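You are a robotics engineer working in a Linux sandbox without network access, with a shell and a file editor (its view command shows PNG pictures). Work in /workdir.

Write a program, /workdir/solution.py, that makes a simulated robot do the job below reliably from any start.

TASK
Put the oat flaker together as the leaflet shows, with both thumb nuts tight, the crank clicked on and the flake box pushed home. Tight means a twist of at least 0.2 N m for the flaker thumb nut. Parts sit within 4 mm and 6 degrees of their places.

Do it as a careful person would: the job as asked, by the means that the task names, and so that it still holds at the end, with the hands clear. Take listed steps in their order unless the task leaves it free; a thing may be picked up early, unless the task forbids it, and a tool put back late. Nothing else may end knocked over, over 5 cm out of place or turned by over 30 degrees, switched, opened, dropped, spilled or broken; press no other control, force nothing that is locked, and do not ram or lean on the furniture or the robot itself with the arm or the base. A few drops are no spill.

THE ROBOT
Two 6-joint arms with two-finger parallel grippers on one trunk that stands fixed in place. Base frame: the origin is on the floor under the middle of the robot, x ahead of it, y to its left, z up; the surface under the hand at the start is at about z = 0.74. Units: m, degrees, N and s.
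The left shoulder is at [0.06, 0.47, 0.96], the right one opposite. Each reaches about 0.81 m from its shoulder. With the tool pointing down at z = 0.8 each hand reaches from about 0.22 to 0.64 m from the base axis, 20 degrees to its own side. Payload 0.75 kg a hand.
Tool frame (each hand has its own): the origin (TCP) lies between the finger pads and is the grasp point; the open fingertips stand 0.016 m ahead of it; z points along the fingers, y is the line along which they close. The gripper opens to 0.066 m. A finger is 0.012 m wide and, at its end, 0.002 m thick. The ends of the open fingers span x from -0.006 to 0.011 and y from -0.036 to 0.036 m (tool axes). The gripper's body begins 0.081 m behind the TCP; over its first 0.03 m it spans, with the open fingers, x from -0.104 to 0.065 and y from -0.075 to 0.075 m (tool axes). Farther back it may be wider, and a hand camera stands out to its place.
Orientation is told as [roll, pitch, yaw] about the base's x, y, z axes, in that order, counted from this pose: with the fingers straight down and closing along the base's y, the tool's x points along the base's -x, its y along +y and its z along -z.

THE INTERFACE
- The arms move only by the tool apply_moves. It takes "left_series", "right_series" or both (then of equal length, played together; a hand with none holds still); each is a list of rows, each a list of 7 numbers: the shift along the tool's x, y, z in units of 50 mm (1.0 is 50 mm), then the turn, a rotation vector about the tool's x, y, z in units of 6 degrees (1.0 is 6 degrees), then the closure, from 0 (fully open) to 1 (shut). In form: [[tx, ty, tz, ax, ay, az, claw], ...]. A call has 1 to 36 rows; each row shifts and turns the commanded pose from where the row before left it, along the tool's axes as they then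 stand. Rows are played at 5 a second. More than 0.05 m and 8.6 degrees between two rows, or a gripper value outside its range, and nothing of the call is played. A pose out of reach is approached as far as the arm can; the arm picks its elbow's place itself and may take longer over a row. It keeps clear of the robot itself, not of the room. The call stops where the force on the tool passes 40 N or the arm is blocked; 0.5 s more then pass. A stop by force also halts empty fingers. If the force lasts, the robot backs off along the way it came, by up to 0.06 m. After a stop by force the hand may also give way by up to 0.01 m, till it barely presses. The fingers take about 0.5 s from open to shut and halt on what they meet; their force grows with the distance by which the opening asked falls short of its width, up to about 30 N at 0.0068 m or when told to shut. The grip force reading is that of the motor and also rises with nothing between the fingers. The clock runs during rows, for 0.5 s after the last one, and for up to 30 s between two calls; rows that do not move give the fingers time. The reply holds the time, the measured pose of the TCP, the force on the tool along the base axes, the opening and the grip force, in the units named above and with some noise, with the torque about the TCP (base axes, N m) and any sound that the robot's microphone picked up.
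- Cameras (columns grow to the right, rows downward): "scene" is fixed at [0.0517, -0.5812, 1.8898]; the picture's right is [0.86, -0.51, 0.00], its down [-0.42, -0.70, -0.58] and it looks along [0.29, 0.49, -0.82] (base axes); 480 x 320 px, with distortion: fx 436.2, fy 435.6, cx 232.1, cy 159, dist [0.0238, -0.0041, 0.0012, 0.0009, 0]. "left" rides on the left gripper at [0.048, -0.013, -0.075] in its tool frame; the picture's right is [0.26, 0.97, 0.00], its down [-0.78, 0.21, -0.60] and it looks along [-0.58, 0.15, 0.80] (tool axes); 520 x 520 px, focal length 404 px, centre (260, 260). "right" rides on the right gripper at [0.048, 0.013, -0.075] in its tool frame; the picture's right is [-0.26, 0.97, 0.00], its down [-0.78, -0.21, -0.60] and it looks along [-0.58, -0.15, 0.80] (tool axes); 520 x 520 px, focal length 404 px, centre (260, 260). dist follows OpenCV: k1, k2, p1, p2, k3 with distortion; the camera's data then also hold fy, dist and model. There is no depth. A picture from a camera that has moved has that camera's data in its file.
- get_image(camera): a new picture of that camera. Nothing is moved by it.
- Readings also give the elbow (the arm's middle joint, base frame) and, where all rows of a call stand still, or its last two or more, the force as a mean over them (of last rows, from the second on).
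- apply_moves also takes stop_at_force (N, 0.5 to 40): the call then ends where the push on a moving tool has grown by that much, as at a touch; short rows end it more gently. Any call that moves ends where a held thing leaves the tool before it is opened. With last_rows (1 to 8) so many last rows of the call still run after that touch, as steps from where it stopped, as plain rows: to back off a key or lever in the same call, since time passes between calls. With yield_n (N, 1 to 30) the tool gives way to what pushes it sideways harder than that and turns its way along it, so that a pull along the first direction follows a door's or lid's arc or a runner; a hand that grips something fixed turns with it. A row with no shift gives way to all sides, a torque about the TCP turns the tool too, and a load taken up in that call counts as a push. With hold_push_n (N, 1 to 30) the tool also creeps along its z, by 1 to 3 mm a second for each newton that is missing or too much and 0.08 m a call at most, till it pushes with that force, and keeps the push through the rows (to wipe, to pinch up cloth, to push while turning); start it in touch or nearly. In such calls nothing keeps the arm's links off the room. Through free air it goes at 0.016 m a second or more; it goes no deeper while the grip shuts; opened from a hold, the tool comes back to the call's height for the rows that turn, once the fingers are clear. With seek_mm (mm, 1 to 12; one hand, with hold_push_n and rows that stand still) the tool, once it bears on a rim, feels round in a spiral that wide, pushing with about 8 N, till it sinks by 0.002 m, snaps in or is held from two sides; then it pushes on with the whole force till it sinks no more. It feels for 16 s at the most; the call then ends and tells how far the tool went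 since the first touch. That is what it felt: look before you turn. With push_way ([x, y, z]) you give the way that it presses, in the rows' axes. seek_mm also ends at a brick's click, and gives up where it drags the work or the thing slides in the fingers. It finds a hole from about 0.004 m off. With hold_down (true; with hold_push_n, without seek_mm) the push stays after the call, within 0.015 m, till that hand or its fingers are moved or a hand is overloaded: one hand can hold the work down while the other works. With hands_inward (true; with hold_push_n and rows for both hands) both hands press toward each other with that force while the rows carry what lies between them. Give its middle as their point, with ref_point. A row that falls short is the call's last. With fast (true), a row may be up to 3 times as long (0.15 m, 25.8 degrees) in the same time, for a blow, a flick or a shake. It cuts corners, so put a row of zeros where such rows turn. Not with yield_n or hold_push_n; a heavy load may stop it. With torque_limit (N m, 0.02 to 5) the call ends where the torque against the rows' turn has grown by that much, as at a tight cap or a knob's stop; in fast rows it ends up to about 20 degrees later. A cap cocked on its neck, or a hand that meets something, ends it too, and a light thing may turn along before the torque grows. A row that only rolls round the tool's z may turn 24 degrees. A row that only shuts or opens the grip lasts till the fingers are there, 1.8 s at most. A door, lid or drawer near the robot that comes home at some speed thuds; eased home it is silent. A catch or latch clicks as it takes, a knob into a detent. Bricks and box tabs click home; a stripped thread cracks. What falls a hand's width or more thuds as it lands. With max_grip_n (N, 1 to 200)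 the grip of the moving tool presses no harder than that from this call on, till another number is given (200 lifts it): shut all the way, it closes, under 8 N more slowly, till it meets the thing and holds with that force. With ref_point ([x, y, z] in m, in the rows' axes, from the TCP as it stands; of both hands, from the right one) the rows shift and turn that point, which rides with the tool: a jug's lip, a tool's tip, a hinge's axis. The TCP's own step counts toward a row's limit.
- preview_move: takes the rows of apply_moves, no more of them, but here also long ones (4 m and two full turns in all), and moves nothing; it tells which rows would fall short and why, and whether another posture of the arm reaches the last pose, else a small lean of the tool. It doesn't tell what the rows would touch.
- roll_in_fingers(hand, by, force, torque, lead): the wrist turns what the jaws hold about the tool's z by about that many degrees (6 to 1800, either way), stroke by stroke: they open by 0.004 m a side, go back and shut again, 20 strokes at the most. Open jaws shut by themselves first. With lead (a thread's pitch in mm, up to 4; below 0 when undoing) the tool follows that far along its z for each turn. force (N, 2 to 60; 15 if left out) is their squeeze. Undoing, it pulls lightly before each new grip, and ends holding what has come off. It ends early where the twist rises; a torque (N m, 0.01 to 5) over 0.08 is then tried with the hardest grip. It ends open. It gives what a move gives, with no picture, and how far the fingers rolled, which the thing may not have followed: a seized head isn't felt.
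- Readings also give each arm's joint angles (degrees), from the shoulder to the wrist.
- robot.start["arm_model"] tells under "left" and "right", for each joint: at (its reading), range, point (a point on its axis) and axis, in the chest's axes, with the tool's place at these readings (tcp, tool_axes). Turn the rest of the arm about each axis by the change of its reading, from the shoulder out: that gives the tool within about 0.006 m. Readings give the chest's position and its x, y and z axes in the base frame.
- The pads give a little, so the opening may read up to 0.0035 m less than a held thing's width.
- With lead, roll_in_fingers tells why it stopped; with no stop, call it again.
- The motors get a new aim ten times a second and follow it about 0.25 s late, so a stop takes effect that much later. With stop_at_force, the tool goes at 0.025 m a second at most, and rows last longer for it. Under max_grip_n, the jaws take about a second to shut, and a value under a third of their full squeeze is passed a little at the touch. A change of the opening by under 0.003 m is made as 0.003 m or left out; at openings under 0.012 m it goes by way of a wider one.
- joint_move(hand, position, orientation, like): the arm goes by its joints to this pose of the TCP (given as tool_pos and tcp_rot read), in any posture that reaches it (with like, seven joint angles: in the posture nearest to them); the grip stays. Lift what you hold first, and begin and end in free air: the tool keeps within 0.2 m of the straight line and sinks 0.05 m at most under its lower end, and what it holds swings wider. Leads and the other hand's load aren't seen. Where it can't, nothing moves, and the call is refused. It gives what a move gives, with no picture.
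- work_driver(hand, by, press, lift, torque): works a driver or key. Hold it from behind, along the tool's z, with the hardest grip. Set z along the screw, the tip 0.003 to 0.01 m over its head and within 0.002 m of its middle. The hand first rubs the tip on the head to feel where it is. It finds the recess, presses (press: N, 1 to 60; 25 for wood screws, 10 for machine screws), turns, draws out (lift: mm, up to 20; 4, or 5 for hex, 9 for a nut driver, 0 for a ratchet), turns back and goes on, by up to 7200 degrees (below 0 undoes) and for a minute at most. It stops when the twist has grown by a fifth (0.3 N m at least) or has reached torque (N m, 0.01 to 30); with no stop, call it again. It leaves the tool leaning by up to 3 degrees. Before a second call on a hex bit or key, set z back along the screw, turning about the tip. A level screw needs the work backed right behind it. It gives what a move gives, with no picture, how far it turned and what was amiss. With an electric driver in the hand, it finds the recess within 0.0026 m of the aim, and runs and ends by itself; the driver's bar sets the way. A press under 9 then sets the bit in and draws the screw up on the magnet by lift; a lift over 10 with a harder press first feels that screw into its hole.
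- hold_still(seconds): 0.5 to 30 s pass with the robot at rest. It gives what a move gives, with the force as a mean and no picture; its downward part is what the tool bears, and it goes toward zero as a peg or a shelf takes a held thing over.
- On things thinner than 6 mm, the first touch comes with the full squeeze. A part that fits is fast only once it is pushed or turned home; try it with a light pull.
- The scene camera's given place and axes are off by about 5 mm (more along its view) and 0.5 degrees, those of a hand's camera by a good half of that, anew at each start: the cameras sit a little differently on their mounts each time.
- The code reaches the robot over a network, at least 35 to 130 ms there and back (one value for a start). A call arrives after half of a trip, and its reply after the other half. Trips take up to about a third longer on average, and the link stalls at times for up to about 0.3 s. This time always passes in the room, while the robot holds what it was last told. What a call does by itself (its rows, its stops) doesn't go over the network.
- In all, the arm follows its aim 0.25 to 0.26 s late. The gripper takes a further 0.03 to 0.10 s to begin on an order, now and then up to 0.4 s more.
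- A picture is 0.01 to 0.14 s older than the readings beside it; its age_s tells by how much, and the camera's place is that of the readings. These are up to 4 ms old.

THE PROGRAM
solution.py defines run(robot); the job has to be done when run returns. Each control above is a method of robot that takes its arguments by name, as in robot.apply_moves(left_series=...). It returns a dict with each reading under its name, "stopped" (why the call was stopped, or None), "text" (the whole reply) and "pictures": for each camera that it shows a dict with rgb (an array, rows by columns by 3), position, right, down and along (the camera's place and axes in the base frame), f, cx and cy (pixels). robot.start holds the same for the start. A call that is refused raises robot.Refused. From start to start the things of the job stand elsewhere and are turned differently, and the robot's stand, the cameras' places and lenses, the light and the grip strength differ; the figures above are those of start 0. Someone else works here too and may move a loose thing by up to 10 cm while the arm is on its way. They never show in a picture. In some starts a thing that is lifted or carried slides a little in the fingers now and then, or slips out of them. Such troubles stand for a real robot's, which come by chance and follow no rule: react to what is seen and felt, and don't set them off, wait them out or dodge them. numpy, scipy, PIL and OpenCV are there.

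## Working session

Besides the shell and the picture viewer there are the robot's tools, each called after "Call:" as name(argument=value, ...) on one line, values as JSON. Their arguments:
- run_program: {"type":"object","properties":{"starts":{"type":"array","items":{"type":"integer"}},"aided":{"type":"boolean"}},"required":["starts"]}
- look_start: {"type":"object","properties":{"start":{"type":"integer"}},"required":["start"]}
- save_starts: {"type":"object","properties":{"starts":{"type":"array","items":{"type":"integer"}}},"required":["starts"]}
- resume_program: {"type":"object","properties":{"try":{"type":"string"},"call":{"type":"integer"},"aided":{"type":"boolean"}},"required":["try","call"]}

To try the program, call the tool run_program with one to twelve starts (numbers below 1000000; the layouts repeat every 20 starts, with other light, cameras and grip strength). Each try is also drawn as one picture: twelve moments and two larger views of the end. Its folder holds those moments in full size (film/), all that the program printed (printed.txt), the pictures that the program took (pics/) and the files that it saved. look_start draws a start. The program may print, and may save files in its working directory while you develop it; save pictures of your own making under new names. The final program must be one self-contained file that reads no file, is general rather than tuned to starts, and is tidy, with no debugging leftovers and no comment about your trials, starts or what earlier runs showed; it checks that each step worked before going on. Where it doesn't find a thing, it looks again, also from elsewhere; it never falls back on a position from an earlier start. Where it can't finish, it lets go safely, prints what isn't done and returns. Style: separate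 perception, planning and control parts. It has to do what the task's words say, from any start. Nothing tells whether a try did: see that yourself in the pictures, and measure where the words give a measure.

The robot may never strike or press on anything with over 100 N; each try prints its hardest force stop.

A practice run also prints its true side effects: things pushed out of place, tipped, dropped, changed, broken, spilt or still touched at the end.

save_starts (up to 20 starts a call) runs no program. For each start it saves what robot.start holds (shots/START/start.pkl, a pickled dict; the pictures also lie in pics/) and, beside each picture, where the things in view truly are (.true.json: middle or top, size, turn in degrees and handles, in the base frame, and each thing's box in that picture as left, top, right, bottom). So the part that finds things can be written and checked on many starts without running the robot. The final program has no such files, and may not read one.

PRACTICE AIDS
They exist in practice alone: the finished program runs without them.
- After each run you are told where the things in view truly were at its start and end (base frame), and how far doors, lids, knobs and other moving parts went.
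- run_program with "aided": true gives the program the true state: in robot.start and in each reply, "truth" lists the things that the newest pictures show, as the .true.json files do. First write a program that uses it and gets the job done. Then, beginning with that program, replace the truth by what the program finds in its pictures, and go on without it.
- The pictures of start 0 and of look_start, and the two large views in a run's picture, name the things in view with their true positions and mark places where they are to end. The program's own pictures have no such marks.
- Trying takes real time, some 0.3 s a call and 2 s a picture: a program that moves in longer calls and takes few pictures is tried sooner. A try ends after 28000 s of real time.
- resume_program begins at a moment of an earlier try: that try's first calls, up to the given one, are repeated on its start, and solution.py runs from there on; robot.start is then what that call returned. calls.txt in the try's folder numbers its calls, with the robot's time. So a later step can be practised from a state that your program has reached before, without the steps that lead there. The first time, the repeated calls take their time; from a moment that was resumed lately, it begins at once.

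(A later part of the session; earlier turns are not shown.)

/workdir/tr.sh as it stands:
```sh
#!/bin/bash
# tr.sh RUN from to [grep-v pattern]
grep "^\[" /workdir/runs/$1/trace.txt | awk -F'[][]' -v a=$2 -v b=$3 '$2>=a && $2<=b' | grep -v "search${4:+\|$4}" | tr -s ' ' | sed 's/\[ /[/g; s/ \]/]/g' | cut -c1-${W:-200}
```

```bash
cd /workdir && cat src/h_bench.py src/f_planning.py
```

```text
# ======================================================================================
# Keeping track of the bench
# ======================================================================================

TABLE_HEIGHT = 0.74
FRAME_VIEWS = [(30, 0, 0.3), (75, -20, 0.26), (50, 20, 0.32), (0, -25, 0.26), (-35, 5, 0.3), (10, 20, 0.34)]
FRAME_SPOTS = [(0.5, 0.05), (0.5, -0.05), (0.5, 0.2), (0.5, -0.2), (0.38, 0.05), (0.62, -0.05)]
PART_SPOTS = [(0.52, 0.27), (0.45, 0.42), (0.42, 0.2), (0.64, 0.2), (0.62, 0.42), (0.56, 0.04), (0.45, 0.58)]
ANYWHERE = firmness(spread((50, 50, 2.5), (0.5, 0.5, 10)))
FRAME_DOUBT = firmness(spread((4, 4, 3), (0.6, 0.6, 1.5)), pivot=0.1 * EZ)
FRAME_PUSHED = firmness(spread((12, 12, 3), (0.7, 0.7, 8)))
NEARBY = firmness(spread((5, 5, 2), (0.5, 0.5, 5)))

Loose = namedtuple("Loose", "kind place merit eye sure", defaults=[np.zeros(3), False])


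def on_table(points):
    return (points[..., 0] > 0.15) & (points[..., 0] < 0.8) & (np.abs(points[..., 1]) < 0.75)


def shows_frame(sighting):
    return sighting.quality > 0.35 and sighting.support > 40


def middle(part):
    return carry(part.place, part.kind.shape.middle)


def confirms(part, earlier):
    """Whether a part shows at the same spot from elsewhere, as a drawing of it on the leaflet would not."""
    return (part.kind is earlier.kind and np.linalg.norm(middle(part) - middle(earlier)) < 7 * MM
            and (earlier.sure or np.linalg.norm(part.eye - earlier.eye) > 0.04))


class Bench:
    """What is known of the things on the table, and the looks that keep it up to date."""

    def __init__(self, arms):
        self.arms = self.left, self.right = arms
        self.frame, self.table, self.readings, self.stand = None, None, [], 0
        self.flaker, self.fitted, self.loose, self.dropped = FRAME, [], [], set()

    def note_fitted(self, shape, seat):
        self.fitted.append((shape, seat))
        self.flaker = joined([(FRAME, SAME), *self.fitted], "flaker")

    def arm_for(self, kind):
        return self.left if kind.side == "left" else self.right

    def other(self, arm):
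        return self.right if arm is self.left else self.left

    @property
    def safe_height(self):
        return TABLE_HEIGHT + self.flaker.corners[:, 2].max() + 0.06

    @property
    def floor(self):
        """The height at which loose parts rest, on a tray or about as well on the table."""
        return self.frame[2, 3] + 3 * MM

    def park(self, arm):
        rest = pose(leaning(0, 0), (0.33, 0.9 * arm.chain.shoulder[1], self.safe_height + 0.04))
        if np.linalg.norm(arm.tool[:3, 3] - rest[:3, 3]) > 0.08:
            arm.travel(rest, self.safe_height, 1)

    def look_at(self, arm, point, distance, yaw=0.0, tilt=0.0):
        """A picture of a point; the yaw counts outward from the direction in which the arm reaches for it."""
        yaw = yaw * np.sign(arm.chain.shoulder[1]) + heading(point - arm.chain.shoulder)
        arm.travel(viewpoint(arm, point, distance, yaw, tilt, self.safe_height), self.safe_height, 1)
        return arm.look()

    def watch(self, arm, point, bodies):
        """Posts a camera low beside the work, clear of the given bodies."""
        tool = viewpoint(arm, point, 0.27, heading(point - arm.chain.shoulder), 25, TABLE_HEIGHT + 0.14, bodies)
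        arm.travel(tool, self.safe_height, 1)

    def find_mounts(self):
        for arm in self.arms:
            shots = [arm.robot.start["pictures"][arm.side]]
            arm.travel(pose(leaning(0, 0), (0.4, 0.7 * arm.chain.shoulder[1], 1.03)), self.safe_height, 1)
            shots.append(arm.look().shot)
            self.park(arm)
            arm.eye.find_mount(shots + [arm.look().shot], arm.gap)

    def find_frame(self):
        """Looks about for the frame; gives the arm that saw it."""
        lies = [flat_pose(0, 0, TABLE_HEIGHT, yaw) for yaw in range(-72, 73, 12)]
        for x, y in FRAME_SPOTS:
            arm = self.left if y > 0 else self.right
            self.park(self.other(arm))
            picture = self.look_at(arm, np.array([x, y, TABLE_HEIGHT + 0.05]), 0.38, 35, -5)
            found = picture.search(self.flaker, lies, firmness(spread((50, 50, 20), (4, 4, 10))), on_table)
            if found and found[0].quality > 0.45 and found[0].support > 80:
                self.frame, self.stand = found[0].place, self.stand + 1
                return arm
        raise Trouble("the frame was not found")

    def study_frame(self, arm, views):
        """Sights the frame from several sides and calibrates the arm on it; gives the joints and pictures."""
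        self.park(self.other(arm))
        taken = []
        for yaw, tilt, distance in views:
            picture = self.look_at(arm, carry(self.frame, (0, 0, 0.06)), distance, yaw, tilt)
            taken.append((arm.joints, picture.shot))
            known = sum(reading.arm is arm for reading in self.readings)
            sighting = picture.track(self.flaker, self.frame, firmness(spread(20, 4) if known < 3 else spread(10, 2)))
            if sighting.quality > 0.45 and sighting.support > 80:
                self.readings.append(Reading(arm, arm.joints, picture.camera, sighting, self.stand))
                chains, places = calibrate(self.arms, self.readings, TABLE_HEIGHT)
                self.frame = places[self.stand]
                for each in self.arms:
                    each.chain = chains[each]
        return taken

    def map_table(self, arm, taken):
        for yaw in (20, 70):
            shot = self.look_at(arm, carry(self.frame, (-0.14, -0.4 * self.frame[1, 3], 0)), 0.4, yaw, -30).shot
            taken.append((arm.joints, shot))
        pictures = [arm.eye.picture(shot, arm.chain.tool(joints), FULL_GAP) for joints, shot in taken]
        self.table = TableMap(pictures, FRAME, self.frame)

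    def sight_frame(self, picture, others=(), prior=FRAME_DOUBT):
        """The frame's pose as this picture has it, which also makes up for what is left of the arm's errors."""
        sighting = picture.track(self.flaker, self.frame, prior, others)
        if not shows_frame(sighting):
            raise Trouble("the frame is not where it was")
        top = carry(sighting.place, 0.1 * EZ)
        self.frame = flat_pose(*top[:2], self.frame[2, 3], heading(sighting.place[:, 0]))
        return sighting.place

    def frame_is_near(self, arm):
        """Whether the frame still stands about where it stood."""
        self.park(self.other(arm))
        picture = self.look_at(arm, carry(self.frame, (0, 0, 0.08)), 0.3, 20)
        sighting = picture.track(self.flaker, self.frame, FRAME_PUSHED)
        if sighting.quality > 0.42:
            self.sight_frame(picture, prior=FRAME_PUSHED)
        return sighting.quality > 0.42

    def sight_part(self, picture, shape, guesses, doubt, others=()):
        """Sightings of a part that lies near one of some places on the frame and of the frame, if both show."""
        hiding = [(shape, self.frame @ guesses[0])] if len(guesses) == 1 else []
        frame = picture.track(self.flaker, self.frame, FRAME_DOUBT, [*hiding, *others])
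        if not shows_frame(frame):
            return None
        others, prior = [(self.flaker, frame.place), *others], firmness(doubt)
        guesses = sorted((frame.place @ guess for guess in guesses),
                         key=lambda guess: -picture.slide(shape, guess, prior, others, 8)[0])
        part = max((picture.track(shape, guess, prior, others) for guess in guesses[:3]), key=merit)
        return (part, frame) if part.quality > 0.35 and part.support > 20 else None

    def inspect(self, step, distances, at_hand):
        """Where on the frame a part is that should be one of these distances before its seat; None if it is not seen.

        A hand that has just left the part looks from where it is. What seems amiss gets a look from elsewhere.
        """
        kind, arm, place = step.kind, at_hand or self.arm_for(step.kind), None
        guesses = [before_seat(step, distance) @ twin for distance in distances
                   for twin in (kind.twins if kind is CRANK else [SAME])]
        for yaw in (None, 0, 40) if at_hand else (0, 40):
            if yaw is None:
                views = [(arm.look(), ()), (self.other(arm).look(), [(hand(FULL_GAP), arm.tool)])]
            else:
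                self.park(self.other(arm))
                views = [(self.look_at(arm, carry(self.frame @ step.seat, kind.shape.middle), 0.22, yaw, 10), ())]
            pairs = [self.sight_part(picture, kind.shape, guesses, spread(4, 5), others) for picture, others in views]
            pairs = [pair for pair in pairs if pair]
            if pairs:
                first = inverse(pairs[0][1].place) @ pairs[0][0].place
                guess = min(guesses, key=lambda each: np.linalg.norm(difference(each, first) / spread(1, 1)))
                place = inverse(self.frame) @ nudged(self.frame @ guess, joint_step(pairs, guess, firmness(spread(4, 5))))
                print('inspect', kind.shape.name, yaw, np.round(difference(place, guess) / spread(1, 1), 1), np.round(difference(guess, step.seat) / spread(1, 1)))  #DBG
                if is_within(step, place, distances[0]):
                    break
        return place

    def survey(self, picture, kinds):
        """Notes the loose parts that a picture shows. Gives them, and the doubtful matches."""
        flaker, found, doubtful = [(self.flaker, self.frame)], [], []
        covered = picture.silhouette(flaker)

        def allowed(points):
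            return on_table(points) & (sample(covered, picture.pixels(points)) == 0)

        for kind in kinds:
            sightings = []
            for fall in [np.eye(3), *(kind.falls if kind.shape in self.dropped else ())]:
                sightings += picture.search(kind.shape, lies(kind, self.floor, fall), ANYWHERE, allowed, flaker)
            for part in [part for part in self.loose if part.kind is kind]:
                sightings.append(picture.track(kind.shape, part.place, NEARBY, flaker))
                if sightings[-1].quality < 0.4 and picture.shown_share(kind.shape, part.place, flaker) > 0.7:
                    self.forget(part)
            for sighting in sightings:
                part = Loose(kind, sighting.place, merit(sighting), picture.camera[:3, 3], False)
                if picture.convinces(kind, sighting, ANYWHERE, flaker):
                    sure = sighting.quality > 0.5 and any(confirms(part, earlier) for earlier in self.loose)
                    found.append(part._replace(sure=sure))
                elif sighting.quality > 0.45:
                    doubtful.append(part)
        known, self.loose = self.loose, []
        for part in sorted(found, key=lambda part: -part.merit) + known:
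            if self.vacant(part):
                self.loose.append(part)
        print('loose', [(p.kind.shape.name, np.round(p.place[:3, 3] * 1000).astype(int).tolist()) for p in self.loose if any(p is f for f in found)])  #DBG
        return [part for part in self.loose if any(part is new for new in found)], list(filter(self.vacant, doubtful))

    def vacant(self, part):
        return all(np.linalg.norm(middle(part) - middle(other)) > 0.024 for other in self.loose)

    def find(self, kind):
        """Looks for a loose part, first where it was last seen and then all over the table."""
        first = 1 if kind.side == "left" else -1
        last = [middle(part)[:2] for part in self.loose if part.kind is kind]
        spots = [(x, y * side) for side in (first, -first) for x, y in PART_SPOTS]
        if last:
            spots = last + sorted(spots, key=lambda spot: np.linalg.norm(spot - last[0]))
        missing = {step.kind.shape: step.kind for step in LEAFLET[len(self.fitted):]}.values()
        for yaw, (x, y) in itertools.product((15, -45), spots):
            arm = self.left if y + 0.1 * first > 0 else self.right
            kinds = [each for each in missing if each is kind or each.side == arm.side]
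            self.park(self.other(arm))
            for more_yaw, distance in ((0, 0.34), (-30, 0.27), (20, 0.3)):
                picture = self.look_at(arm, np.array([x, y, TABLE_HEIGHT + 0.02]), distance, yaw + more_yaw, -10)
                found, doubtful = ([part for part in parts if part.kind is kind] for parts in self.survey(picture, kinds))
                if found and found[0].sure:
                    return found[0]
                if not found + doubtful:
                    break
                x, y, _ = middle((found + doubtful)[0])
        self.dropped.add(kind.shape)
        raise Trouble(f"the {kind.shape.name} was not found")

    def note_dropped(self, kind, point):
        """Has the search for a part begin under where it was lost, and allow for its having fallen over."""
        self.dropped.add(kind.shape)
        self.loose.insert(0, Loose(kind, shifted(lies(kind, self.floor)[0], point * (1, 1, 0)), 0.0))

    def forget(self, part):
        self.loose = [other for other in self.loose if other is not part]

    def around(self, part):
        """The bodies that a hand must keep clear of at a loose part."""
        return [(self.flaker, self.frame)] + [(other.kind.shape, other.place) for other in self.loose if other is not part]
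# ======================================================================================
# Planning
# ======================================================================================

class Trouble(Exception):
    """A step did not work out."""


def raised(tool, height):
    return shifted(tool, EZ * max(0.0, height - tool[2, 3]))


def level_path(arm, start, end, height):
    """Joint positions from start to end on which the tool stays above a height."""
    count = 2 + int(np.abs(np.degrees(end - start) / (3.5, 4, 5, 8, 7, 7)).max())
    path = np.linspace(start, end, count + 1)[1:]
    for joints in path[:-1]:
        lifted = arm.joints_for(arm.chain.drawn_in(raised(arm.chain.tool(joints), height), 8))
        joints[:3] = lifted[:3]
    return list(path)


def fewest_joints(motion, wish):
    """A joint step for a small correction. Each joint that moves lands a little off, so few are used."""
    scatter = np.linalg.norm(motion, axis=0) * np.radians((0.06, 0.15, 0.15, 0.12, 0.15, 0.12))
    best = np.inf, None
    for count in range(1, 7):
        for used in map(list, itertools.combinations(range(6), count)):
            step = np.zeros(6)
            step[used] = np.linalg.lstsq(motion[:, used], wish, rcond=1e-2)[0]
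            cost = ((motion @ step - wish) ** 2).sum() + 0.5 * (scatter[used] ** 2).sum()
            best = min(best, (cost, step), key=lambda entry: entry[0])
    return best[1]


def viewpoint(arm, point, distance, yaw, tilt, lowest, bodies=()):
    """A reachable tool pose, turned about as wished, from which the camera looks at a point."""
    options = []
    for more_yaw, more_tilt, farther in itertools.product(range(-60, 61, 15), range(-20, 31, 10), (0, 0.04, 0.1, 0.2)):
        rotation = leaning(yaw + more_yaw, tilt + more_tilt)
        tool = pose(rotation, point - rotation @ carry(arm.eye.mount, EZ * (distance + farther)))
        options.append((abs(more_yaw) + 1.5 * abs(more_tilt) + 400 * farther, tool))
    for _, tool in sorted(options, key=lambda option: option[0]):
        if tool[2, 3] > lowest and tool[0, 3] > 0.2 and arm.margin(tool, 1) > 3:
            if clearance(hand(FULL_GAP), tool, bodies) > 0.028:
                return tool
    raise Trouble(f"the {arm.side} camera cannot be brought to look at {np.round(point, 2)}")


NEAREST = 0.425  # Nearer to the trunk than this, the frame would leave no room to slide the box in.


def work_spot(frame, table, shoulders):
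    """Where to slide the frame, over bare table, so that both arms reach it well."""
    footprint = np.array(list(itertools.product(np.linspace(-0.076, 0.06, 24), np.linspace(-0.09, 0.09, 30))))
    footprint = footprint @ frame[:2, :2].T + frame[:2, 3]
    options = []
    for way in np.radians(np.arange(95, 266, 5)):
        for length in np.arange(0, 0.25, 0.004):
            shift = length * np.array([np.cos(way), np.sin(way)])
            covered = (np.abs((footprint + shift - frame[:2, 3]) @ frame[:2, :2]) < (0.08, 0.094)).all(1)
            if length and (frame[0, 3] + shift[0] < NEAREST or not (covered | table.is_bare(footprint + shift)).all()):
                break
            reach = max(np.linalg.norm(frame[:2, 3] + shift - shoulder[:2]) for shoulder in shoulders)
            options.append((max(reach, 0.55) + 0.03 * length, *shift))
    return shifted(frame, (*min(options)[1:], 0))


Plan = namedtuple("Plan", "grip twin bend")
BACK_OFF = 0.045
WORST_COST = 300


@cache
def hand(gap):
    return Shape(hand_solids(gap))


def opening(grip, room=22 * MM):
    return min(FULL_GAP, grip.width + room)


def withdrawn(tool, distance=BACK_OFF):
    return shifted(tool, -distance * tool[:3, 2])


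def strain(arm, tools, bend):
    """A cost that grows as any of the tool poses nears the arm's limits."""
    margin = min(arm.margin(tool, bend) for tool in tools)
    return max(0.0, 10 - margin) ** 2 / 2 if margin > -2 else np.inf


def crowding(room):
    """A cost that grows as the hand comes close to other things."""
    return 3 * max(0.0, 5 - room / MM) ** 2


def slant(tool):
    """A cost that grows as the tool leans from pointing down."""
    lean = angle_between(tool[:3, 2], -EZ)
    return 0.3 * lean + max(0.0, lean - 35) ** 2 / 10


def before_seat(step, distance):
    return shifted(step.seat, -step.way * distance)


def crowding_at(tool, gap, floor, *groups):
    """A cost that grows as the hand comes close to the floor or to any group of bodies."""
    rooms = [clearance(hand(gap), tool, bodies) for bodies in groups]
    return sum(map(crowding, [*rooms, carry(tool, hand(gap).corners)[:, 2].min() - floor + 2 * MM]))


def cheapest(options, more_cost):
    """The best of some (cost, choice) options once a further cost, which is slow to work out, is added."""
    best = WORST_COST, None
    for cost, choice in sorted(options, key=lambda option: option[0]):
        if cost < best[0]:
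            best = min(best, (cost + more_cost(*choice), choice), key=lambda option: option[0])
    print('  cheapest', round(best[0]))  #DBG
    return best[1]


def plan_transfer(arm, step, place, around, frame, fitted):
    """The grip that suits both picking a part up among other things and bringing it to its seat, if any does."""
    options, known = [], {}
    for grip, bend in itertools.product(step.kind.grips, (1, -1)):
        pick = place @ grip.tool
        cost = grip.cost + slant(pick) + strain(arm, (pick, withdrawn(pick)), bend) + 10 * (bend < 0)
        for twin in step.kind.twins if cost < WORST_COST else ():
            put = frame @ before_seat(step, step.free) @ twin @ grip.tool
            wait = frame @ shifted(step.seat, step.wait) @ twin @ grip.tool
            if put[2, 2] < -0.45:
                more = slant(put) + strain(arm, (put, wait), bend) + 8 * put[0, 0]
                options.append((cost + more, (Plan(grip, twin, bend), pick, put)))

    def crowded(tool, gap, *groups):
        key = tuple(tool.round(5).flat)
        if key not in known:
            known[key] = crowding_at(tool, gap, frame[2, 3], *groups)
        return known[key]

    best = cheapest(options, lambda plan, pick, put: crowded(pick, opening(plan.grip), [*around, TRUNK])
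                    + crowded(put, opening(plan.grip, 8 * MM), [(FRAME, frame), TRUNK], fitted))
    if best: _p, _a, _b = best; print(f'plan {step.kind.shape.name} bend {_p.bend} pick z', _a[:3, 2], f'x{heading(_a[:3, 0]):.0f} m{arm.margin(_a, _p.bend):.0f} put z', _b[:3, 2], f'x{heading(_b[:3, 0]):.0f} m{arm.margin(_b, _p.bend):.0f} room', [round(1000 * float(clearance(hand(opening(_p.grip, 8 * MM)), _b, _o)), 1) for _o in ([(FRAME, frame)], fitted)])  #DBG
    return best and best[0]


def plan_righting(arm, kind, place, around, floor):
    """A grip on a part that lies awkwardly and a better way to set it down: upright or, if on its head, on its side."""
    options = []
    for grip, bend in itertools.product(kind.handholds or kind.grips, (1, -1)):
        pick = place @ grip.tool
        cost = slant(pick) + strain(arm, (pick, withdrawn(pick)), bend) + 10 * (bend < 0)
        if cost > WORST_COST or abs(pick[2, 1]) > 0.2:
            continue
        tips = [np.eye(3)] if place[2, 2] > -0.5 else [about(grip.tool[:3, 1], angle) for angle in (85, -85)]
        for tip, yaw in itertools.product(tips, range(-180, 180, 30)):
            rotation = about(EZ, yaw) @ tip
            spot = carry(place, kind.shape.middle) - rotation @ kind.shape.middle
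            rest = pose(rotation, (*spot[:2], floor + 3.5 * MM - (kind.shape.corners @ rotation[2]).min()))
            put = rest @ grip.tool
            more = slant(put) + strain(arm, (put, withdrawn(put)), bend) + 0.1 * abs(yaw)
            options.append((cost + more, (Plan(grip, SAME, bend), rest)))
    return cheapest(options, lambda plan, rest: crowding(clearance(kind.shape, rest, around)) + sum(
        crowding_at(where @ plan.grip.tool, opening(plan.grip), floor, [*around, TRUNK]) for where in (place, rest)))


def is_within(step, place, distance):
    """Whether a part's place on the frame is in line with its seat and at most this far before it."""
    miss = min((difference(place, step.seat @ twin) for twin in step.kind.twins), key=np.linalg.norm)
    aside = miss[:3] - np.clip(miss[:3] @ step.way, -distance, 0) * step.way
    if step.kind is CRANK:
        miss[4] = 0
    return np.linalg.norm(aside) < 3.7 * MM and np.linalg.norm(miss[3:]) < np.radians(5)


NUT_OPENING = 37 * MM


def stroke_pose(arm, nut, tilt, swing):
    """The tool on a nut's head, leaning away from the shoulder and then swung about the stud."""
    rotation = leaning(heading(nut - arm.chain.shoulder) + swing, tilt)
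    return pose(rotation, nut + 21.5 * MM * EZ - rotation @ (PINCH + 1.5 * MM * EZ))


def plan_strokes(arms, nut):
    """The arm, its tilt and its swing to either side that turn a nut farthest in one stroke."""
    options = [(swing - 0.3 * tilt, arm, tilt, swing)
               for arm, tilt, swing in itertools.product(arms, range(0, 41, 5), range(30, 91, 5))
               if min(arm.margin(stroke_pose(arm, nut, tilt, angle), 1) for angle in (-swing, 0, swing)) > 4]
    if not options:
        raise Trouble("a thumb nut is out of reach")
    return max(options, key=lambda option: option[0] - max(0, option[2] - 30))[1:]


def plan_touch(arm, frame, point, way, bodies):
    """A tool pose on the frame in which the shut fingertips push a point, pointing as nearly as they can that way."""
    options = []
    for yaw, tilt, bend in itertools.product(range(-90, 91, 15), range(30, 71, 5), (1, -1)):
        tool = pose(leaning(yaw, tilt), point - leaning(yaw, tilt) @ FINGERTIP)
        near, far = (frame @ shifted(tool, -way * distance) for distance in (8 * MM, 0.06))
        cost = angle_between(tool[:3, 2], way) + strain(arm, (near, far), bend) + 15 * (bend < 0)
        if cost < 120:
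            cost += crowding(clearance(hand(0), near, bodies)) + crowding(clearance(hand(0), far, [TRUNK]))
            options.append((cost, tool, bend))
    if not options:
        raise Trouble("the flaker is out of reach")
    return min(options, key=lambda option: option[0])[1:]


def plan_pull(arm, frame, spot):
    """A grip on the front edge of the cheek that leads on the way to the spot."""
    side = -1 if heading(frame[:, 3] - spot[:, 3]) + 5 * heading(frame[:, 0]) > 0 else 1
    options = []
    for grip, bend in itertools.product(grips((-34, 37 * side, 42), 0, 18.1, (0,), range(45, 66, 5), best_tilt=55), (1, -1)):
        tools = withdrawn(frame @ grip.tool, 0.06), frame @ grip.tool, spot @ grip.tool
        room = clearance(hand(opening(grip)), grip.tool, [(FRAME, SAME)])
        options.append((grip.cost + strain(arm, tools, bend) + crowding(room) + 10 * (bend < 0), Plan(grip, SAME, bend)))
    cost, plan = min(options, key=lambda option: option[0])
    if cost == np.inf:
        raise Trouble("the frame is out of reach")
    return plan
```

```bash
cd /workdir && W=150 ./tr.sh 030_start21 640 800 "cam\|held\|track"; grep -c . runs/030_start21/calls.txt; cat dev/debug.py
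```

```text
[641] lined up [-0.7 0.9 13.6 0.5 0.2 -0.1] [-2.4 2.9 -0.4]
[642] advance [0.1 1.8 9.7 -0. -0.2 0.1] [3.6 -5.2 -1.]
[643] advance [0.1 1.7 -0.5 -0.2 -0. 0.] [1.6 -2.5 4.1]
[645] gauged [0.9 1.5 -0.4 -0.4 -0.1 -0.] [1.6 -2.5 4.1]
[650] inspect hopper None [0.8 1.1 -0.4 -0.5 0.2 -0.1] [0. 0. 0. 0. 0. 0.]
[650] CHECKPOINT fit crank
[653] loose [('crank', [407, -228, 754])]
[653] cheapest 20
[653] plan crank bend 1 pick z [0.26 -0.03 -0.97] x173 m16 put z [0.42 0.02 -0.91] x-178 m31 room [6.4, 3.1]
[663] at grip [-0.19 0.07 -0.44 -0.02 0.08 -0.14]
[666] CHECKPOINT holding
[673] gauged [-19.3 -38.7 37.4 -0.4 -0.3 -0.5] [-0.5 -0.4 1.]
[676] gauged [2.2 -30.3 -1.8 0.3 0.2 -0.3] [-1.8 -2.4 0.1]
[680] lined up [1.1 -31.5 0.1 -0.5 -0.1 -0.2] [1.9 2.5 -2.9]
[681] advance [0.3 -25.2 0. -0.1 0.3 -0.1] [-1.1 -1.8 0.8]
[682] advance [0.6 -18.7 0.4 0.1 -0.1 -0.3] [-1.5 -3. 0.8]
[683] advance [-0.4 -12.3 0.6 0.3 0.3 -0.] [-1.8 -2.9 -0.6]
[684] advance [-0. -5.1 0.2 0.2 0.1 -0.1] [-2.7 -2.1 -0.8]
[685] advance [0. -2.8 -0.2 -0. 0.1 -0.] [-3.4 -3.5 0.7]
[687] gauged [0.4 -3. -1.1 -0.6 0.1 -0.5] [-3.4 -3.5 0.7]
[687] touch [0. -0.94 -0.34] 1
[695] press 4 [-1.9 4.1 -1.9] [-1.3 -7.6 -3.4] [-0.63 1.87 0.23]
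[697] press 6 [-1.1 4.9 -3.3] [-1. -9.4 -1.9] [-0.34 2.04 0.6]
[699] press 8 [-1.4 6. -0.9] [-0.8 -12.2 -3.8] [-0.14 1.9 0.88]
[701] press 10 [-0.9 8.8 -1.2] [-0.9 -15.1 -4.4] [-0.47 2.85 1.01]
[702] >> apply_moves heard: snap
[703] press 12 [-0.8 11.7 -2.2] [-2.9 -21.2 -4.2] [-0.57 3.06 1.15]
[705] press 14 [-1.8 15. -1.9] [-4. -25.4 -1.2] [-0.49 3.23 1.21]
[707] press 16 [-1.8 15.5 -1.6] [-5.6 -27.6 2.2] [-0.41 3.17 1.06]
[709] press 18 [-2.7 20. -1.9] [-4.9 -29.6 -2.7] [-0.63 3.07 1.24]
[711] press 20 [-2.3 21.8 -1.4] [-6.5 -33.8 0.6] [-0.53 3.01 1.19]
[713] press 22 [-3. 23.7 -3.4] [-10.7 -35.2 3.8] [-0.28 3.13 0.99]
[715] press 24 [-4. 26.1 -5.2] [-9.7 -36.3 -4.8] [0.49 3.95 0.75]
[717] press 26 [-3. 25.8 -5.9] [-9.5 -34.2 -1.4] [2.78 5.51 0.57]
[727] touch [0. 0.94 -0.34] 1
[733] touch [0. -0.94 -0.34] 1
[741] press 4 [-0.3 5.8 -1.9] [1.7 -6.1 -2.] [1. 0.23 0.76]
[743] press 6 [-0.7 5.8 -2.1] [1.1 -9. -2.2] [1.93 0.47 2.31]
[745] press 8 [-0.3 8. -2.] [2.7 -7.2 0.2] [6.65 2.26 8.44]
[747] press 10 [-2.6 9.7 -3.8] [0.1 0.1 -1.] [-13.89 30.61 17.58]
[757] Mishap: the crank does not click on.
[767] inspect crank 0 [-0.2 -0.2 -0.2 0.2 -1.5 -0.2] [0. 0. 0. -0. -90. -0.]
[767] touch [0. 0.94 -0.34] 1
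[772] touch [0. -0.94 -0.34] 1
[779] press 4 [-0.1 6.2 -2.4] [1.4 -6.1 -1.8] [2.09 0.3 0.85]
[781] press 6 [-1. 6.1 -1.2] [-1.3 -9.8 -0.9] [3.92 0.68 3.08]
[783] press 8 [-1.8 7. -1.8] [4.7 -3. -1.3] [6.43 5.67 8.41]
[785] press 10 [0.1 8.9 -2.3] [-0.4 0.4 0.] [-11.41 29.29 16.87]
[795] Mishap: the crank does not click on.
971
# ---- development only ----
import pickle, os, time, traceback
np.set_printoptions(precision=2,suppress=True,linewidth=220)
_LOG=open('trace.txt','w'); _PICS=[]; _CALLS=[]; _print=print; _JOB=[]
def print(*a):
    _print(f'[{_BASE+len(_CALLS)}]',*a,file=_LOG,flush=True)
    if str(a[0]).startswith(('Mishap','The ','Gave')): _print(f'[{_BASE+len(_CALLS)}]',*a)
class _Rec:
    def __init__(s,r): s._r=r; s.start=r.start; s.Refused=r.Refused
    def __getattr__(s,name):
        def call(**kw):
            try: r=getattr(s._r,name)(**kw)
            except s.Refused as e: print('REFUSED',name,e); raise
            _CALLS.append((name,kw,{k:v for k,v in r.items() if k!='pictures'}))
            extra=[l for l in r.get('text','').split('\n') if l and not l.startswith(('t:','left_','right_','chest','left joints','right joints','stops so far'))]
            if extra and name!='get_image': print('  >>',name,' / '.join(extra)[:400])
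            return r
        return call
def _overlay(pic,items):
    im=(255*(pic.rgb[:,:,::-1]/255.)**.75).astype('uint8').copy()
    for i,(sh,T,oth) in enumerate(items):
        S=pic.usable(pic.outline(sh,T,[*oth,*pic.fingers],5))
        for u in S.pixels: cv2.circle(im,tuple(np.round(u*16).astype(int)),10,[(0,0,255),(255,0,0),(0,255,0),(255,0,255)][i%4],-1,cv2.LINE_AA,4)
    return im[::-1,::-1]
def _name(shape):
    return getattr(shape,'name',None) or f'shape{len(shape.solids)}'
_look=Arm.look
def _dlook(self):
    p=_look(self); p.n=len(_PICS); p.items=[]
    _PICS.append(dict(shot=p.shot,side=self.side,joints=self.joints,tool=self.tool,gap=self.gap,mount=self.eye.mount,black=self.eye.black,offsets=self.chain.offsets,shoulder=self.chain.shoulder,call=_BASE+len(_CALLS),truth=_CALLS[-1][2].get('truth'),fits=[]))
    return p
Arm.look=_dlook
def _note(pic,kind,shape,guess,prior,others,s):
    if not hasattr(pic,'n'): return
    _PICS[pic.n]['fits'].append(dict(kind=kind,name=_name(shape),recipe=shape.recipe,guess=guess,prior=prior,others=[(o.recipe,T) for o,T in others],result=tuple(s) if s else None))
    if not s: print(f'  pic{pic.n} {kind} {_name(shape)} none'); return
    d=difference(s.place,guess)/spread(1,1) if kind=='track' else ''
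    print(f'  pic{pic.n} {kind} {_name(shape)} q{s.quality:.2f} s{s.support:.0f} at',np.round(s.place[:3,3]*1000,1),f'{heading(s.place[:,0]):.1f}',np.round(d,1) if kind=='track' else '')
    pic.items.append((shape,s.place,others)); os.makedirs('ov',exist_ok=True); cv2.imwrite(f'ov/{pic.n}.jpg',_overlay(pic,pic.items))
_track=Picture.track; _search=Picture.search
def _dtrack(self,shape,guess,prior,others=()):
    s=_track(self,shape,guess,prior,others); _note(self,'track',shape,guess,prior,others,s); return s
def _dsearch(self,shape,lies,prior,allowed,others=()):
    r=_search(self,shape,lies,prior,allowed,others); _note(self,'search',shape,lies,prior,others,r[0] if r else None); return r
Picture.track=_dtrack; Picture.search=_dsearch
import io
_RESUME=None; _BASE=0
def _consts():
    d={k:v for k,v in globals().items() if isinstance(v,(Shape,Kind)) or (isinstance(v,type) and v.__module__==Shape.__module__)}
    d.update({f'{k}.shape':v.shape for k,v in list(d.items()) if isinstance(v,Kind)}); d.update({f'step{i}':s for i,s in enumerate(LEAFLET)})
    return d
def _save(obj,tag):
    ids={id(v):k for k,v in _consts().items()}
    class P(pickle.Pickler):
        def persistent_id(s,o): return 'robot' if isinstance(o,_Rec) else ids.get(id(o))
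    with open(f'ck_{_BASE+len(_CALLS)}.pkl','wb') as f: P(f).dump(obj)
    print('CHECKPOINT',tag)
def _restore(data,robot):
    c=_consts(); c['robot']=robot
    class U(pickle.Unpickler):
        def persistent_load(s,k): return c[k]
    return U(io.BytesIO(data)).load()
_fit=Job.fit; _pick=Job.pick; _PENDING=[]
def _dfit(self,step,*a):
    if not _PENDING and not a[0]: _save((self,None),'fit '+step.kind.shape.name)
    return _fit(self,step,*a)
def _dpick(self,step,*a):
    if _PENDING: return _PENDING.pop()
    load=_pick(self,step,*a); _save((self,load),'holding'); return load
Job.fit=_dfit; Job.pick=_dpick
_run0=run
def _run(robot):
    if not _RESUME: return _run0(robot)
    job,load=_restore(_RESUME,robot)
    if load: _PENDING.append(load)
    for o,d in [(job,dict(robot=robot,load=load,rest=None)),(job.bench,dict(stand=1,dropped=set()))]+[(a,dict(snaps=0)) for a in job.arms]:
        for k,v in d.items(): o.__dict__.setdefault(k,v)
    r=robot.hold_still(seconds=0.5)
    for a in job.arms:
        old=a.tool; a.note(r); print('resume drift',difference(a.tool,old)/spread(1,1),a.gap)
    if 'experiment' in globals(): return experiment(job,load)
    Job.__init__=lambda s,r: s.__dict__.update(job.__dict__)
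    def rest(self):
        for step in LEAFLET[len(self.bench.fitted):]: self.persist(lambda again: self.fit(step, again))
    Job.assemble=rest
    _run0(robot)
def run(robot):
    t=time.time()
    try: _run(_Rec(robot))
    except Exception: print(traceback.format_exc()); _print(traceback.format_exc().splitlines()[-1])
    finally:
        _print(f'real {time.time()-t:.0f}s cpu {time.process_time():.0f}s pics {len(_PICS)}')
        for p in _PICS: p['shot']={**p['shot'],'rgb':cv2.imencode('.png',p['shot']['rgb'])[1]}
        pickle.dump(dict(start=robot.start,pics=_PICS,calls=_CALLS),open('log.pkl','wb'))
```

```bash
cd /workdir; W=150 ./tr.sh 030_start27 300 480 "cam\|held\|track" | head -90
```

```text
[301] loose [('crank', [366, -125, 753]), ('thumb nut', [285, -232, 744]), ('thumb nut', [340, -234, 743])]
[301] cheapest 28
[301] plan thumb nut bend 1 pick z [-0.12 0.32 -0.94] x-69 m19 put z [0.24 0.24 -0.94] x-134 m12 room [13.1, 6.0]
[311] at grip [1.35 0.65 -0.1 0.46 -0.17 -0.03]
[314] CHECKPOINT holding
[321] gauged [0.9 0.3 49.2 -0.4 0.5 -0.4] [0.7 1.4 -1.3]
[324] gauged [-0. -1. 23. -0.4 0.6 -0.3] [3.7 5.3 0.1]
[326] lined up [0.1 -0.4 27.5 -0.3 0.5 0.1] [-2.3 -2.3 -0.5]
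[327] advance [-0.5 -0.6 18.5 -0.2 0.2 0.2] [2.3 3.3 0.1]
[328] advance [-0.5 -0.5 7.6 -0.4 0.2 -0.3] [0.8 0.2 0.8]
[329] advance [-0.1 -0.3 6.3 -0.2 0.2 -0.1] [0.3 1.9 3.4]
[331] gauged [-0.2 0.1 6.3 -1.2 1.5 -0.2] [0.3 1.9 3.4]
[334] strokes left 0 90
[340] nut 0 8.4 [0.9 -0.1 1.6]
[348] nut 1 7.2 [2.8 -3.5 -0.6]
[366] nut 4 5.8 [3.9 -4.5 -0.4]
[383] nut 8 4.1 [0.3 -2.2 -1.6]
[402] nut 12 1.7 [3.8 -4.3 0.]
[404] >> apply_moves stopped in row 5 (left hand): the torque grew by the amount asked; the commanded pose is now the measured one
[408] nut 13 1.8 [3.4 -4.6 -1.1]
[410] >> apply_moves stopped in row 3 (left hand): the torque grew by the amount asked; the commanded pose is now the measured one
[414] nut 14 1.9 [0.2 -1. -2.7]
[418] >> apply_moves stopped in row 3 (left hand): the torque grew by the amount asked; the commanded pose is now the measured one
[422] nut 15 2.0 [0.3 0.3 -2.1]
[425] >> apply_moves stopped in row 3 (left hand): the torque grew by the amount asked; the commanded pose is now the measured one
[429] nut 16 1.9 [3.7 -4.3 0.7]
[432] >> apply_moves stopped in row 2 (left hand): the torque grew by the amount asked; the commanded pose is now the measured one
[436] nut 17 2.0 [0.7 -1.4 -1.7]
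[439] >> apply_moves stopped in row 3 (left hand): the torque grew by the amount asked; the commanded pose is now the measured one
[443] nut 18 1.9 [0.6 -1.8 -1.6]
[445] >> apply_moves stopped in row 3 (left hand): the torque grew by the amount asked; the commanded pose is now the measured one
[449] nut 19 1.9 [3.7 -4.5 -0.7]
[452] >> apply_moves stopped in row 3 (left hand): the torque grew by the amount asked; the commanded pose is now the measured one
[456] nut 20 2.0 [0.6 -0.8 -1.1]
[458] >> apply_moves stopped in row 3 (left hand): the torque grew by the amount asked; the commanded pose is now the measured one
[462] nut 21 2.1 [2.7 -2.5 -1.5]
[464] >> apply_moves stopped in row 3 (left hand): the torque grew by the amount asked; the commanded pose is now the measured one
[467] Mishap: a thumb nut does not get tight.
[478] inspect thumb nut 0 [-1. -1.1 1.9 0. 0.7 0.] [0. 0. 0. 0. 0. 0.]
[478] strokes left 0 90
```

```bash
cd /workdir && ls runs/030_start27 | head -20 | tr '\n' ' '; for s in 20 21 22 23 24 26 27 28 31 32 33 34; do echo "== $s"; grep -E "strokes|  nut |twist|inspect thumb|Mishap: a thumb" runs/030_start$s/trace.txt | awk '/strokes/{printf "\n %s %s %s:",$3,$4,$5} / nut [0-9]/&&!/inspect/{printf " %s",$4} /twist/{t=$4; a=$3} /inspect/{printf " | twist %s@%s insp %s",t,a,$0; t=""; a=""}' | sed 's/\[[0-9]*\] inspect thumb nut//g; s/\[ *0\. *0\. *0\. *0\. *0\. *0\.\]//g' | tr -s ' ' | cut -c1-220; echo; done
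```

```text
calls.txt ck_1039.pkl ck_1052.pkl ck_1075.pkl ck_1090.pkl ck_1190.pkl ck_1208.pkl ck_124.pkl ck_139.pkl ck_169.pkl ck_189.pkl ck_215.pkl ck_233.pkl ck_259.pkl ck_275.pkl ck_297.pkl ck_314.pkl ck_80.pkl ck_894.pkl ck_909.pkl == 20

 left 0 90: 8.4 7.2 5.8 3.9 1.7 1.7 1.5 | twist 0.43@10.0 insp None [-0.4 -0.1 2.9 -0.4 -0.3 -0. ] 
 right 30 70: 7.3 7.0 5.7 4.0 2.5 1.3 | twist 0.47@15.0 insp None [ 0.6 -1.9 1.5 -2.2 0. 0. ] 

== 21

 left 0 90: 8.1 6.6 5.1 3.2 1.4 1.0 | twist 0.43@17.5 insp None [-1.5 -0.2 2.6 -0.9 -0.6 -0.1] 
 right 30 70: 7.4 6.8 5.7 4.1 2.5 1.3 | twist 0.42@2.5 insp None [ 0.6 -2.1 2.1 -2.3 -0. -0.3] 

== 22

 left 0 90: 8.3 6.7 5.6 3.8 2.2 1.6 1.6 1.4 | twist 0.52@17.5 insp None [-0.6 -0.8 3.5 -0.7 0. -0.3] 
 right 25 70: 6.9 6.6 5.8 4.4 2.7 0.9 0.7 | twist 0.42@25.0 insp None [-0.2 -2.3 1.1 -1.7 -0. -0.3] 

== 23

 left 0 90: 8.0 6.6 5.6 3.5 1.6 1.3 | twist 0.43@25.0 insp None [-1.7 0.4 2.9 -0.1 -0.1 0.1] 
 right 30 60: 7.2 7.1 6.0 4.8 3.3 2.0 1.5 | twist 0.45@5.0 insp None [-0.3 -1.9 1.4 -1.9 0.2 0.6] 

== 24

 left 0 90: 8.1 7.0 5.4 3.7 1.5 1.3 | twist 0.43@5.0 insp None [-1.5 -0.5 3.3 -0. -0.4 -0. ] 
 right 0 90: 9.4 8.1 7.0 4.8 2.8 2.5 2.3 2.5 2.4 2.4 2.5 2.6 2.8 2.6 | twist @ insp 0 [-1.5 -0.7 1.6 -0.5 -1. -0.1] 
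 right 0 90: 4.7 2.7 2.4 2.6 2.8 3.2 2.6 2.4 2.5 2.3 2.5 2.4 2.4 2.4 2.5 2.4 2.4 2.0 2.4 2.4 2.3 2.5 | twist @ insp 0 [-1.4 -0.5 1.2 -1.1 -0.2 0.1] 
 right 5 90: 3.8 2.3 2.1 2.1 1.8 2.0 2.2 2.1 2.1 2.0 2.1 2.0 1.9 1.9 2.0 2.0 2.2 2.2 1.9 2.2 2.1 1.7 | twist @ insp 0 [-2.1 -0.6 2. -0.7 -0.7 0.1] 
 right 20 85: 2.2 1.0 | twist 0.42@2.5 insp None [ 0.4 -0.9 0.9 -1.9 -0.8 0.1] 

== 26

 left 0 90: 7.9 7.4 5.4 3.3 1.9 1.0 | twist 0.45@7.5 insp None [-0.9 -0.1 2.3 -0.3 -0.2 -0.2] 
 right 20 75: 7.7 7.1 5.8 4.5 2.7 1.6 1.5 1.5 | twist 0.43@32.5 insp None [-0.4 -1.3 1.3 -2.1 -0. -0.1] 

== 27

 left 0 90: 8.4 7.2 5.8 4.1 1.7 1.8 1.9 2.0 1.9 2.0 1.9 1.9 2.0 2.1 | twist @ insp 0 [-1. -1.1 1.9 0. 0.7 0. ] 
 left 0 90: 3.6 2.0 2.0 2.0 1.9 1.9 1.6 1.7 1.9 2.0 1.7 2.0 2.0 2.0 2.1 2.0 1.8 2.0 2.1 2.0 2.1 1.6 | twist @ insp 0 [-1. -1.1 2. 0.1 0.8 0.1] 
 left 0 90: 3.7 2.1 2.0 2.1 2.0 2.1 1.9 2.0 1.8 2.0 1.9 2.1 1.9 2.0 1.7 1.7 2.0 1.9 1.7 2.1 1.6 1.8 | twist @ insp 0 [-0.9 -1.2 2. 0.6 0. 0.1] 
 left 0 90: 3.6 2.2 2.0 1.7 1.8 2.0 2.0 1.9 2.0 1.6 1.5 | twist 0.49@5.0 insp None [-0.2 -0.6 3. 0.9 0.9 0.2] 
 right 30 70: 6.3 6.1 4.8 3.4 1.9 0.3 | twist 0.45@10.0 insp None [ 1.1 -1.8 0.6 -1.5 -0.3 -0. ] 

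== 28

 left 0 90: 8.2 6.9 5.5 3.8 1.8 1.7 1.3 | twist 0.46@12.5 insp None [-1.1 -1.4 3.5 -0.2 -0.3 -0.1] | twist @ insp 0 [-1.4 1.1 1.6 -0. -0.1 -0.2] 
 right 30 55: 6.1 6.0 5.2 3.9 2.7 1.9 0.3 | twist 0.44@2.5 insp None [ 0.1 -1.6 0.4 -1.4 0.8 0.2] 

== 31

 left 0 90: 8.1 7.0 5.6 3.7 1.9 1.4 | twist 0.47@10.0 insp None [-0.6 -1.4 3. 0.8 0. 0.1] 
 right 30 65: 6.1 5.6 4.7 3.2 1.5 0.3 -0.4 | twist 0.42@27.5 insp None [-0.7 -2.4 0.4 -1.6 0.1 0.2] 

== 32

 left 0 90: 7.8 6.2 5.4 3.6 1.7 1.3 | twist 0.43@27.5 insp None [-1.7 -0.9 3.3 -0.3 -0.9 -0.3] | twist @ insp 0 [-2.2 0.8 1.1 -0.5 0.8 -0.1] 
 right 30 60: 6.6 5.9 4.9 3.6 2.5 0.6 0.3 | twist 0.43@15.0 insp None [-0.5 -1.6 0.8 -1.9 0.1 0.4] 

== 33

 left 0 90: 8.4 7.4 6.0 4.1 1.8 1.5 | twist 0.44@15.0 insp None [-1. -0.6 2.9 -1.1 0.8 -0.3] 
 right 30 70: 6.9 6.4 5.4 3.7 2.2 1.1 0.8 | twist 0.49@2.5 insp None [ 0.5 -1.9 1.2 -1.8 -0.4 0.2] 

== 34

 left 0 90: 7.9 7.0 5.2 3.4 1.5 | twist 0.45@32.5 insp None [-2.5 -1.2 3.5 -1.1 0.2 -0.1] | twist @ insp 0 [-2.3 1.3 1.3 0. 1. 0.1] 
 right 25 70: 6.2 6.3 4.6 3.1 1.8 0.3 | twist 0.43@7.5 insp None [-0.3 -1.3 0.5 -1.4 -1.1 0.2] 
```

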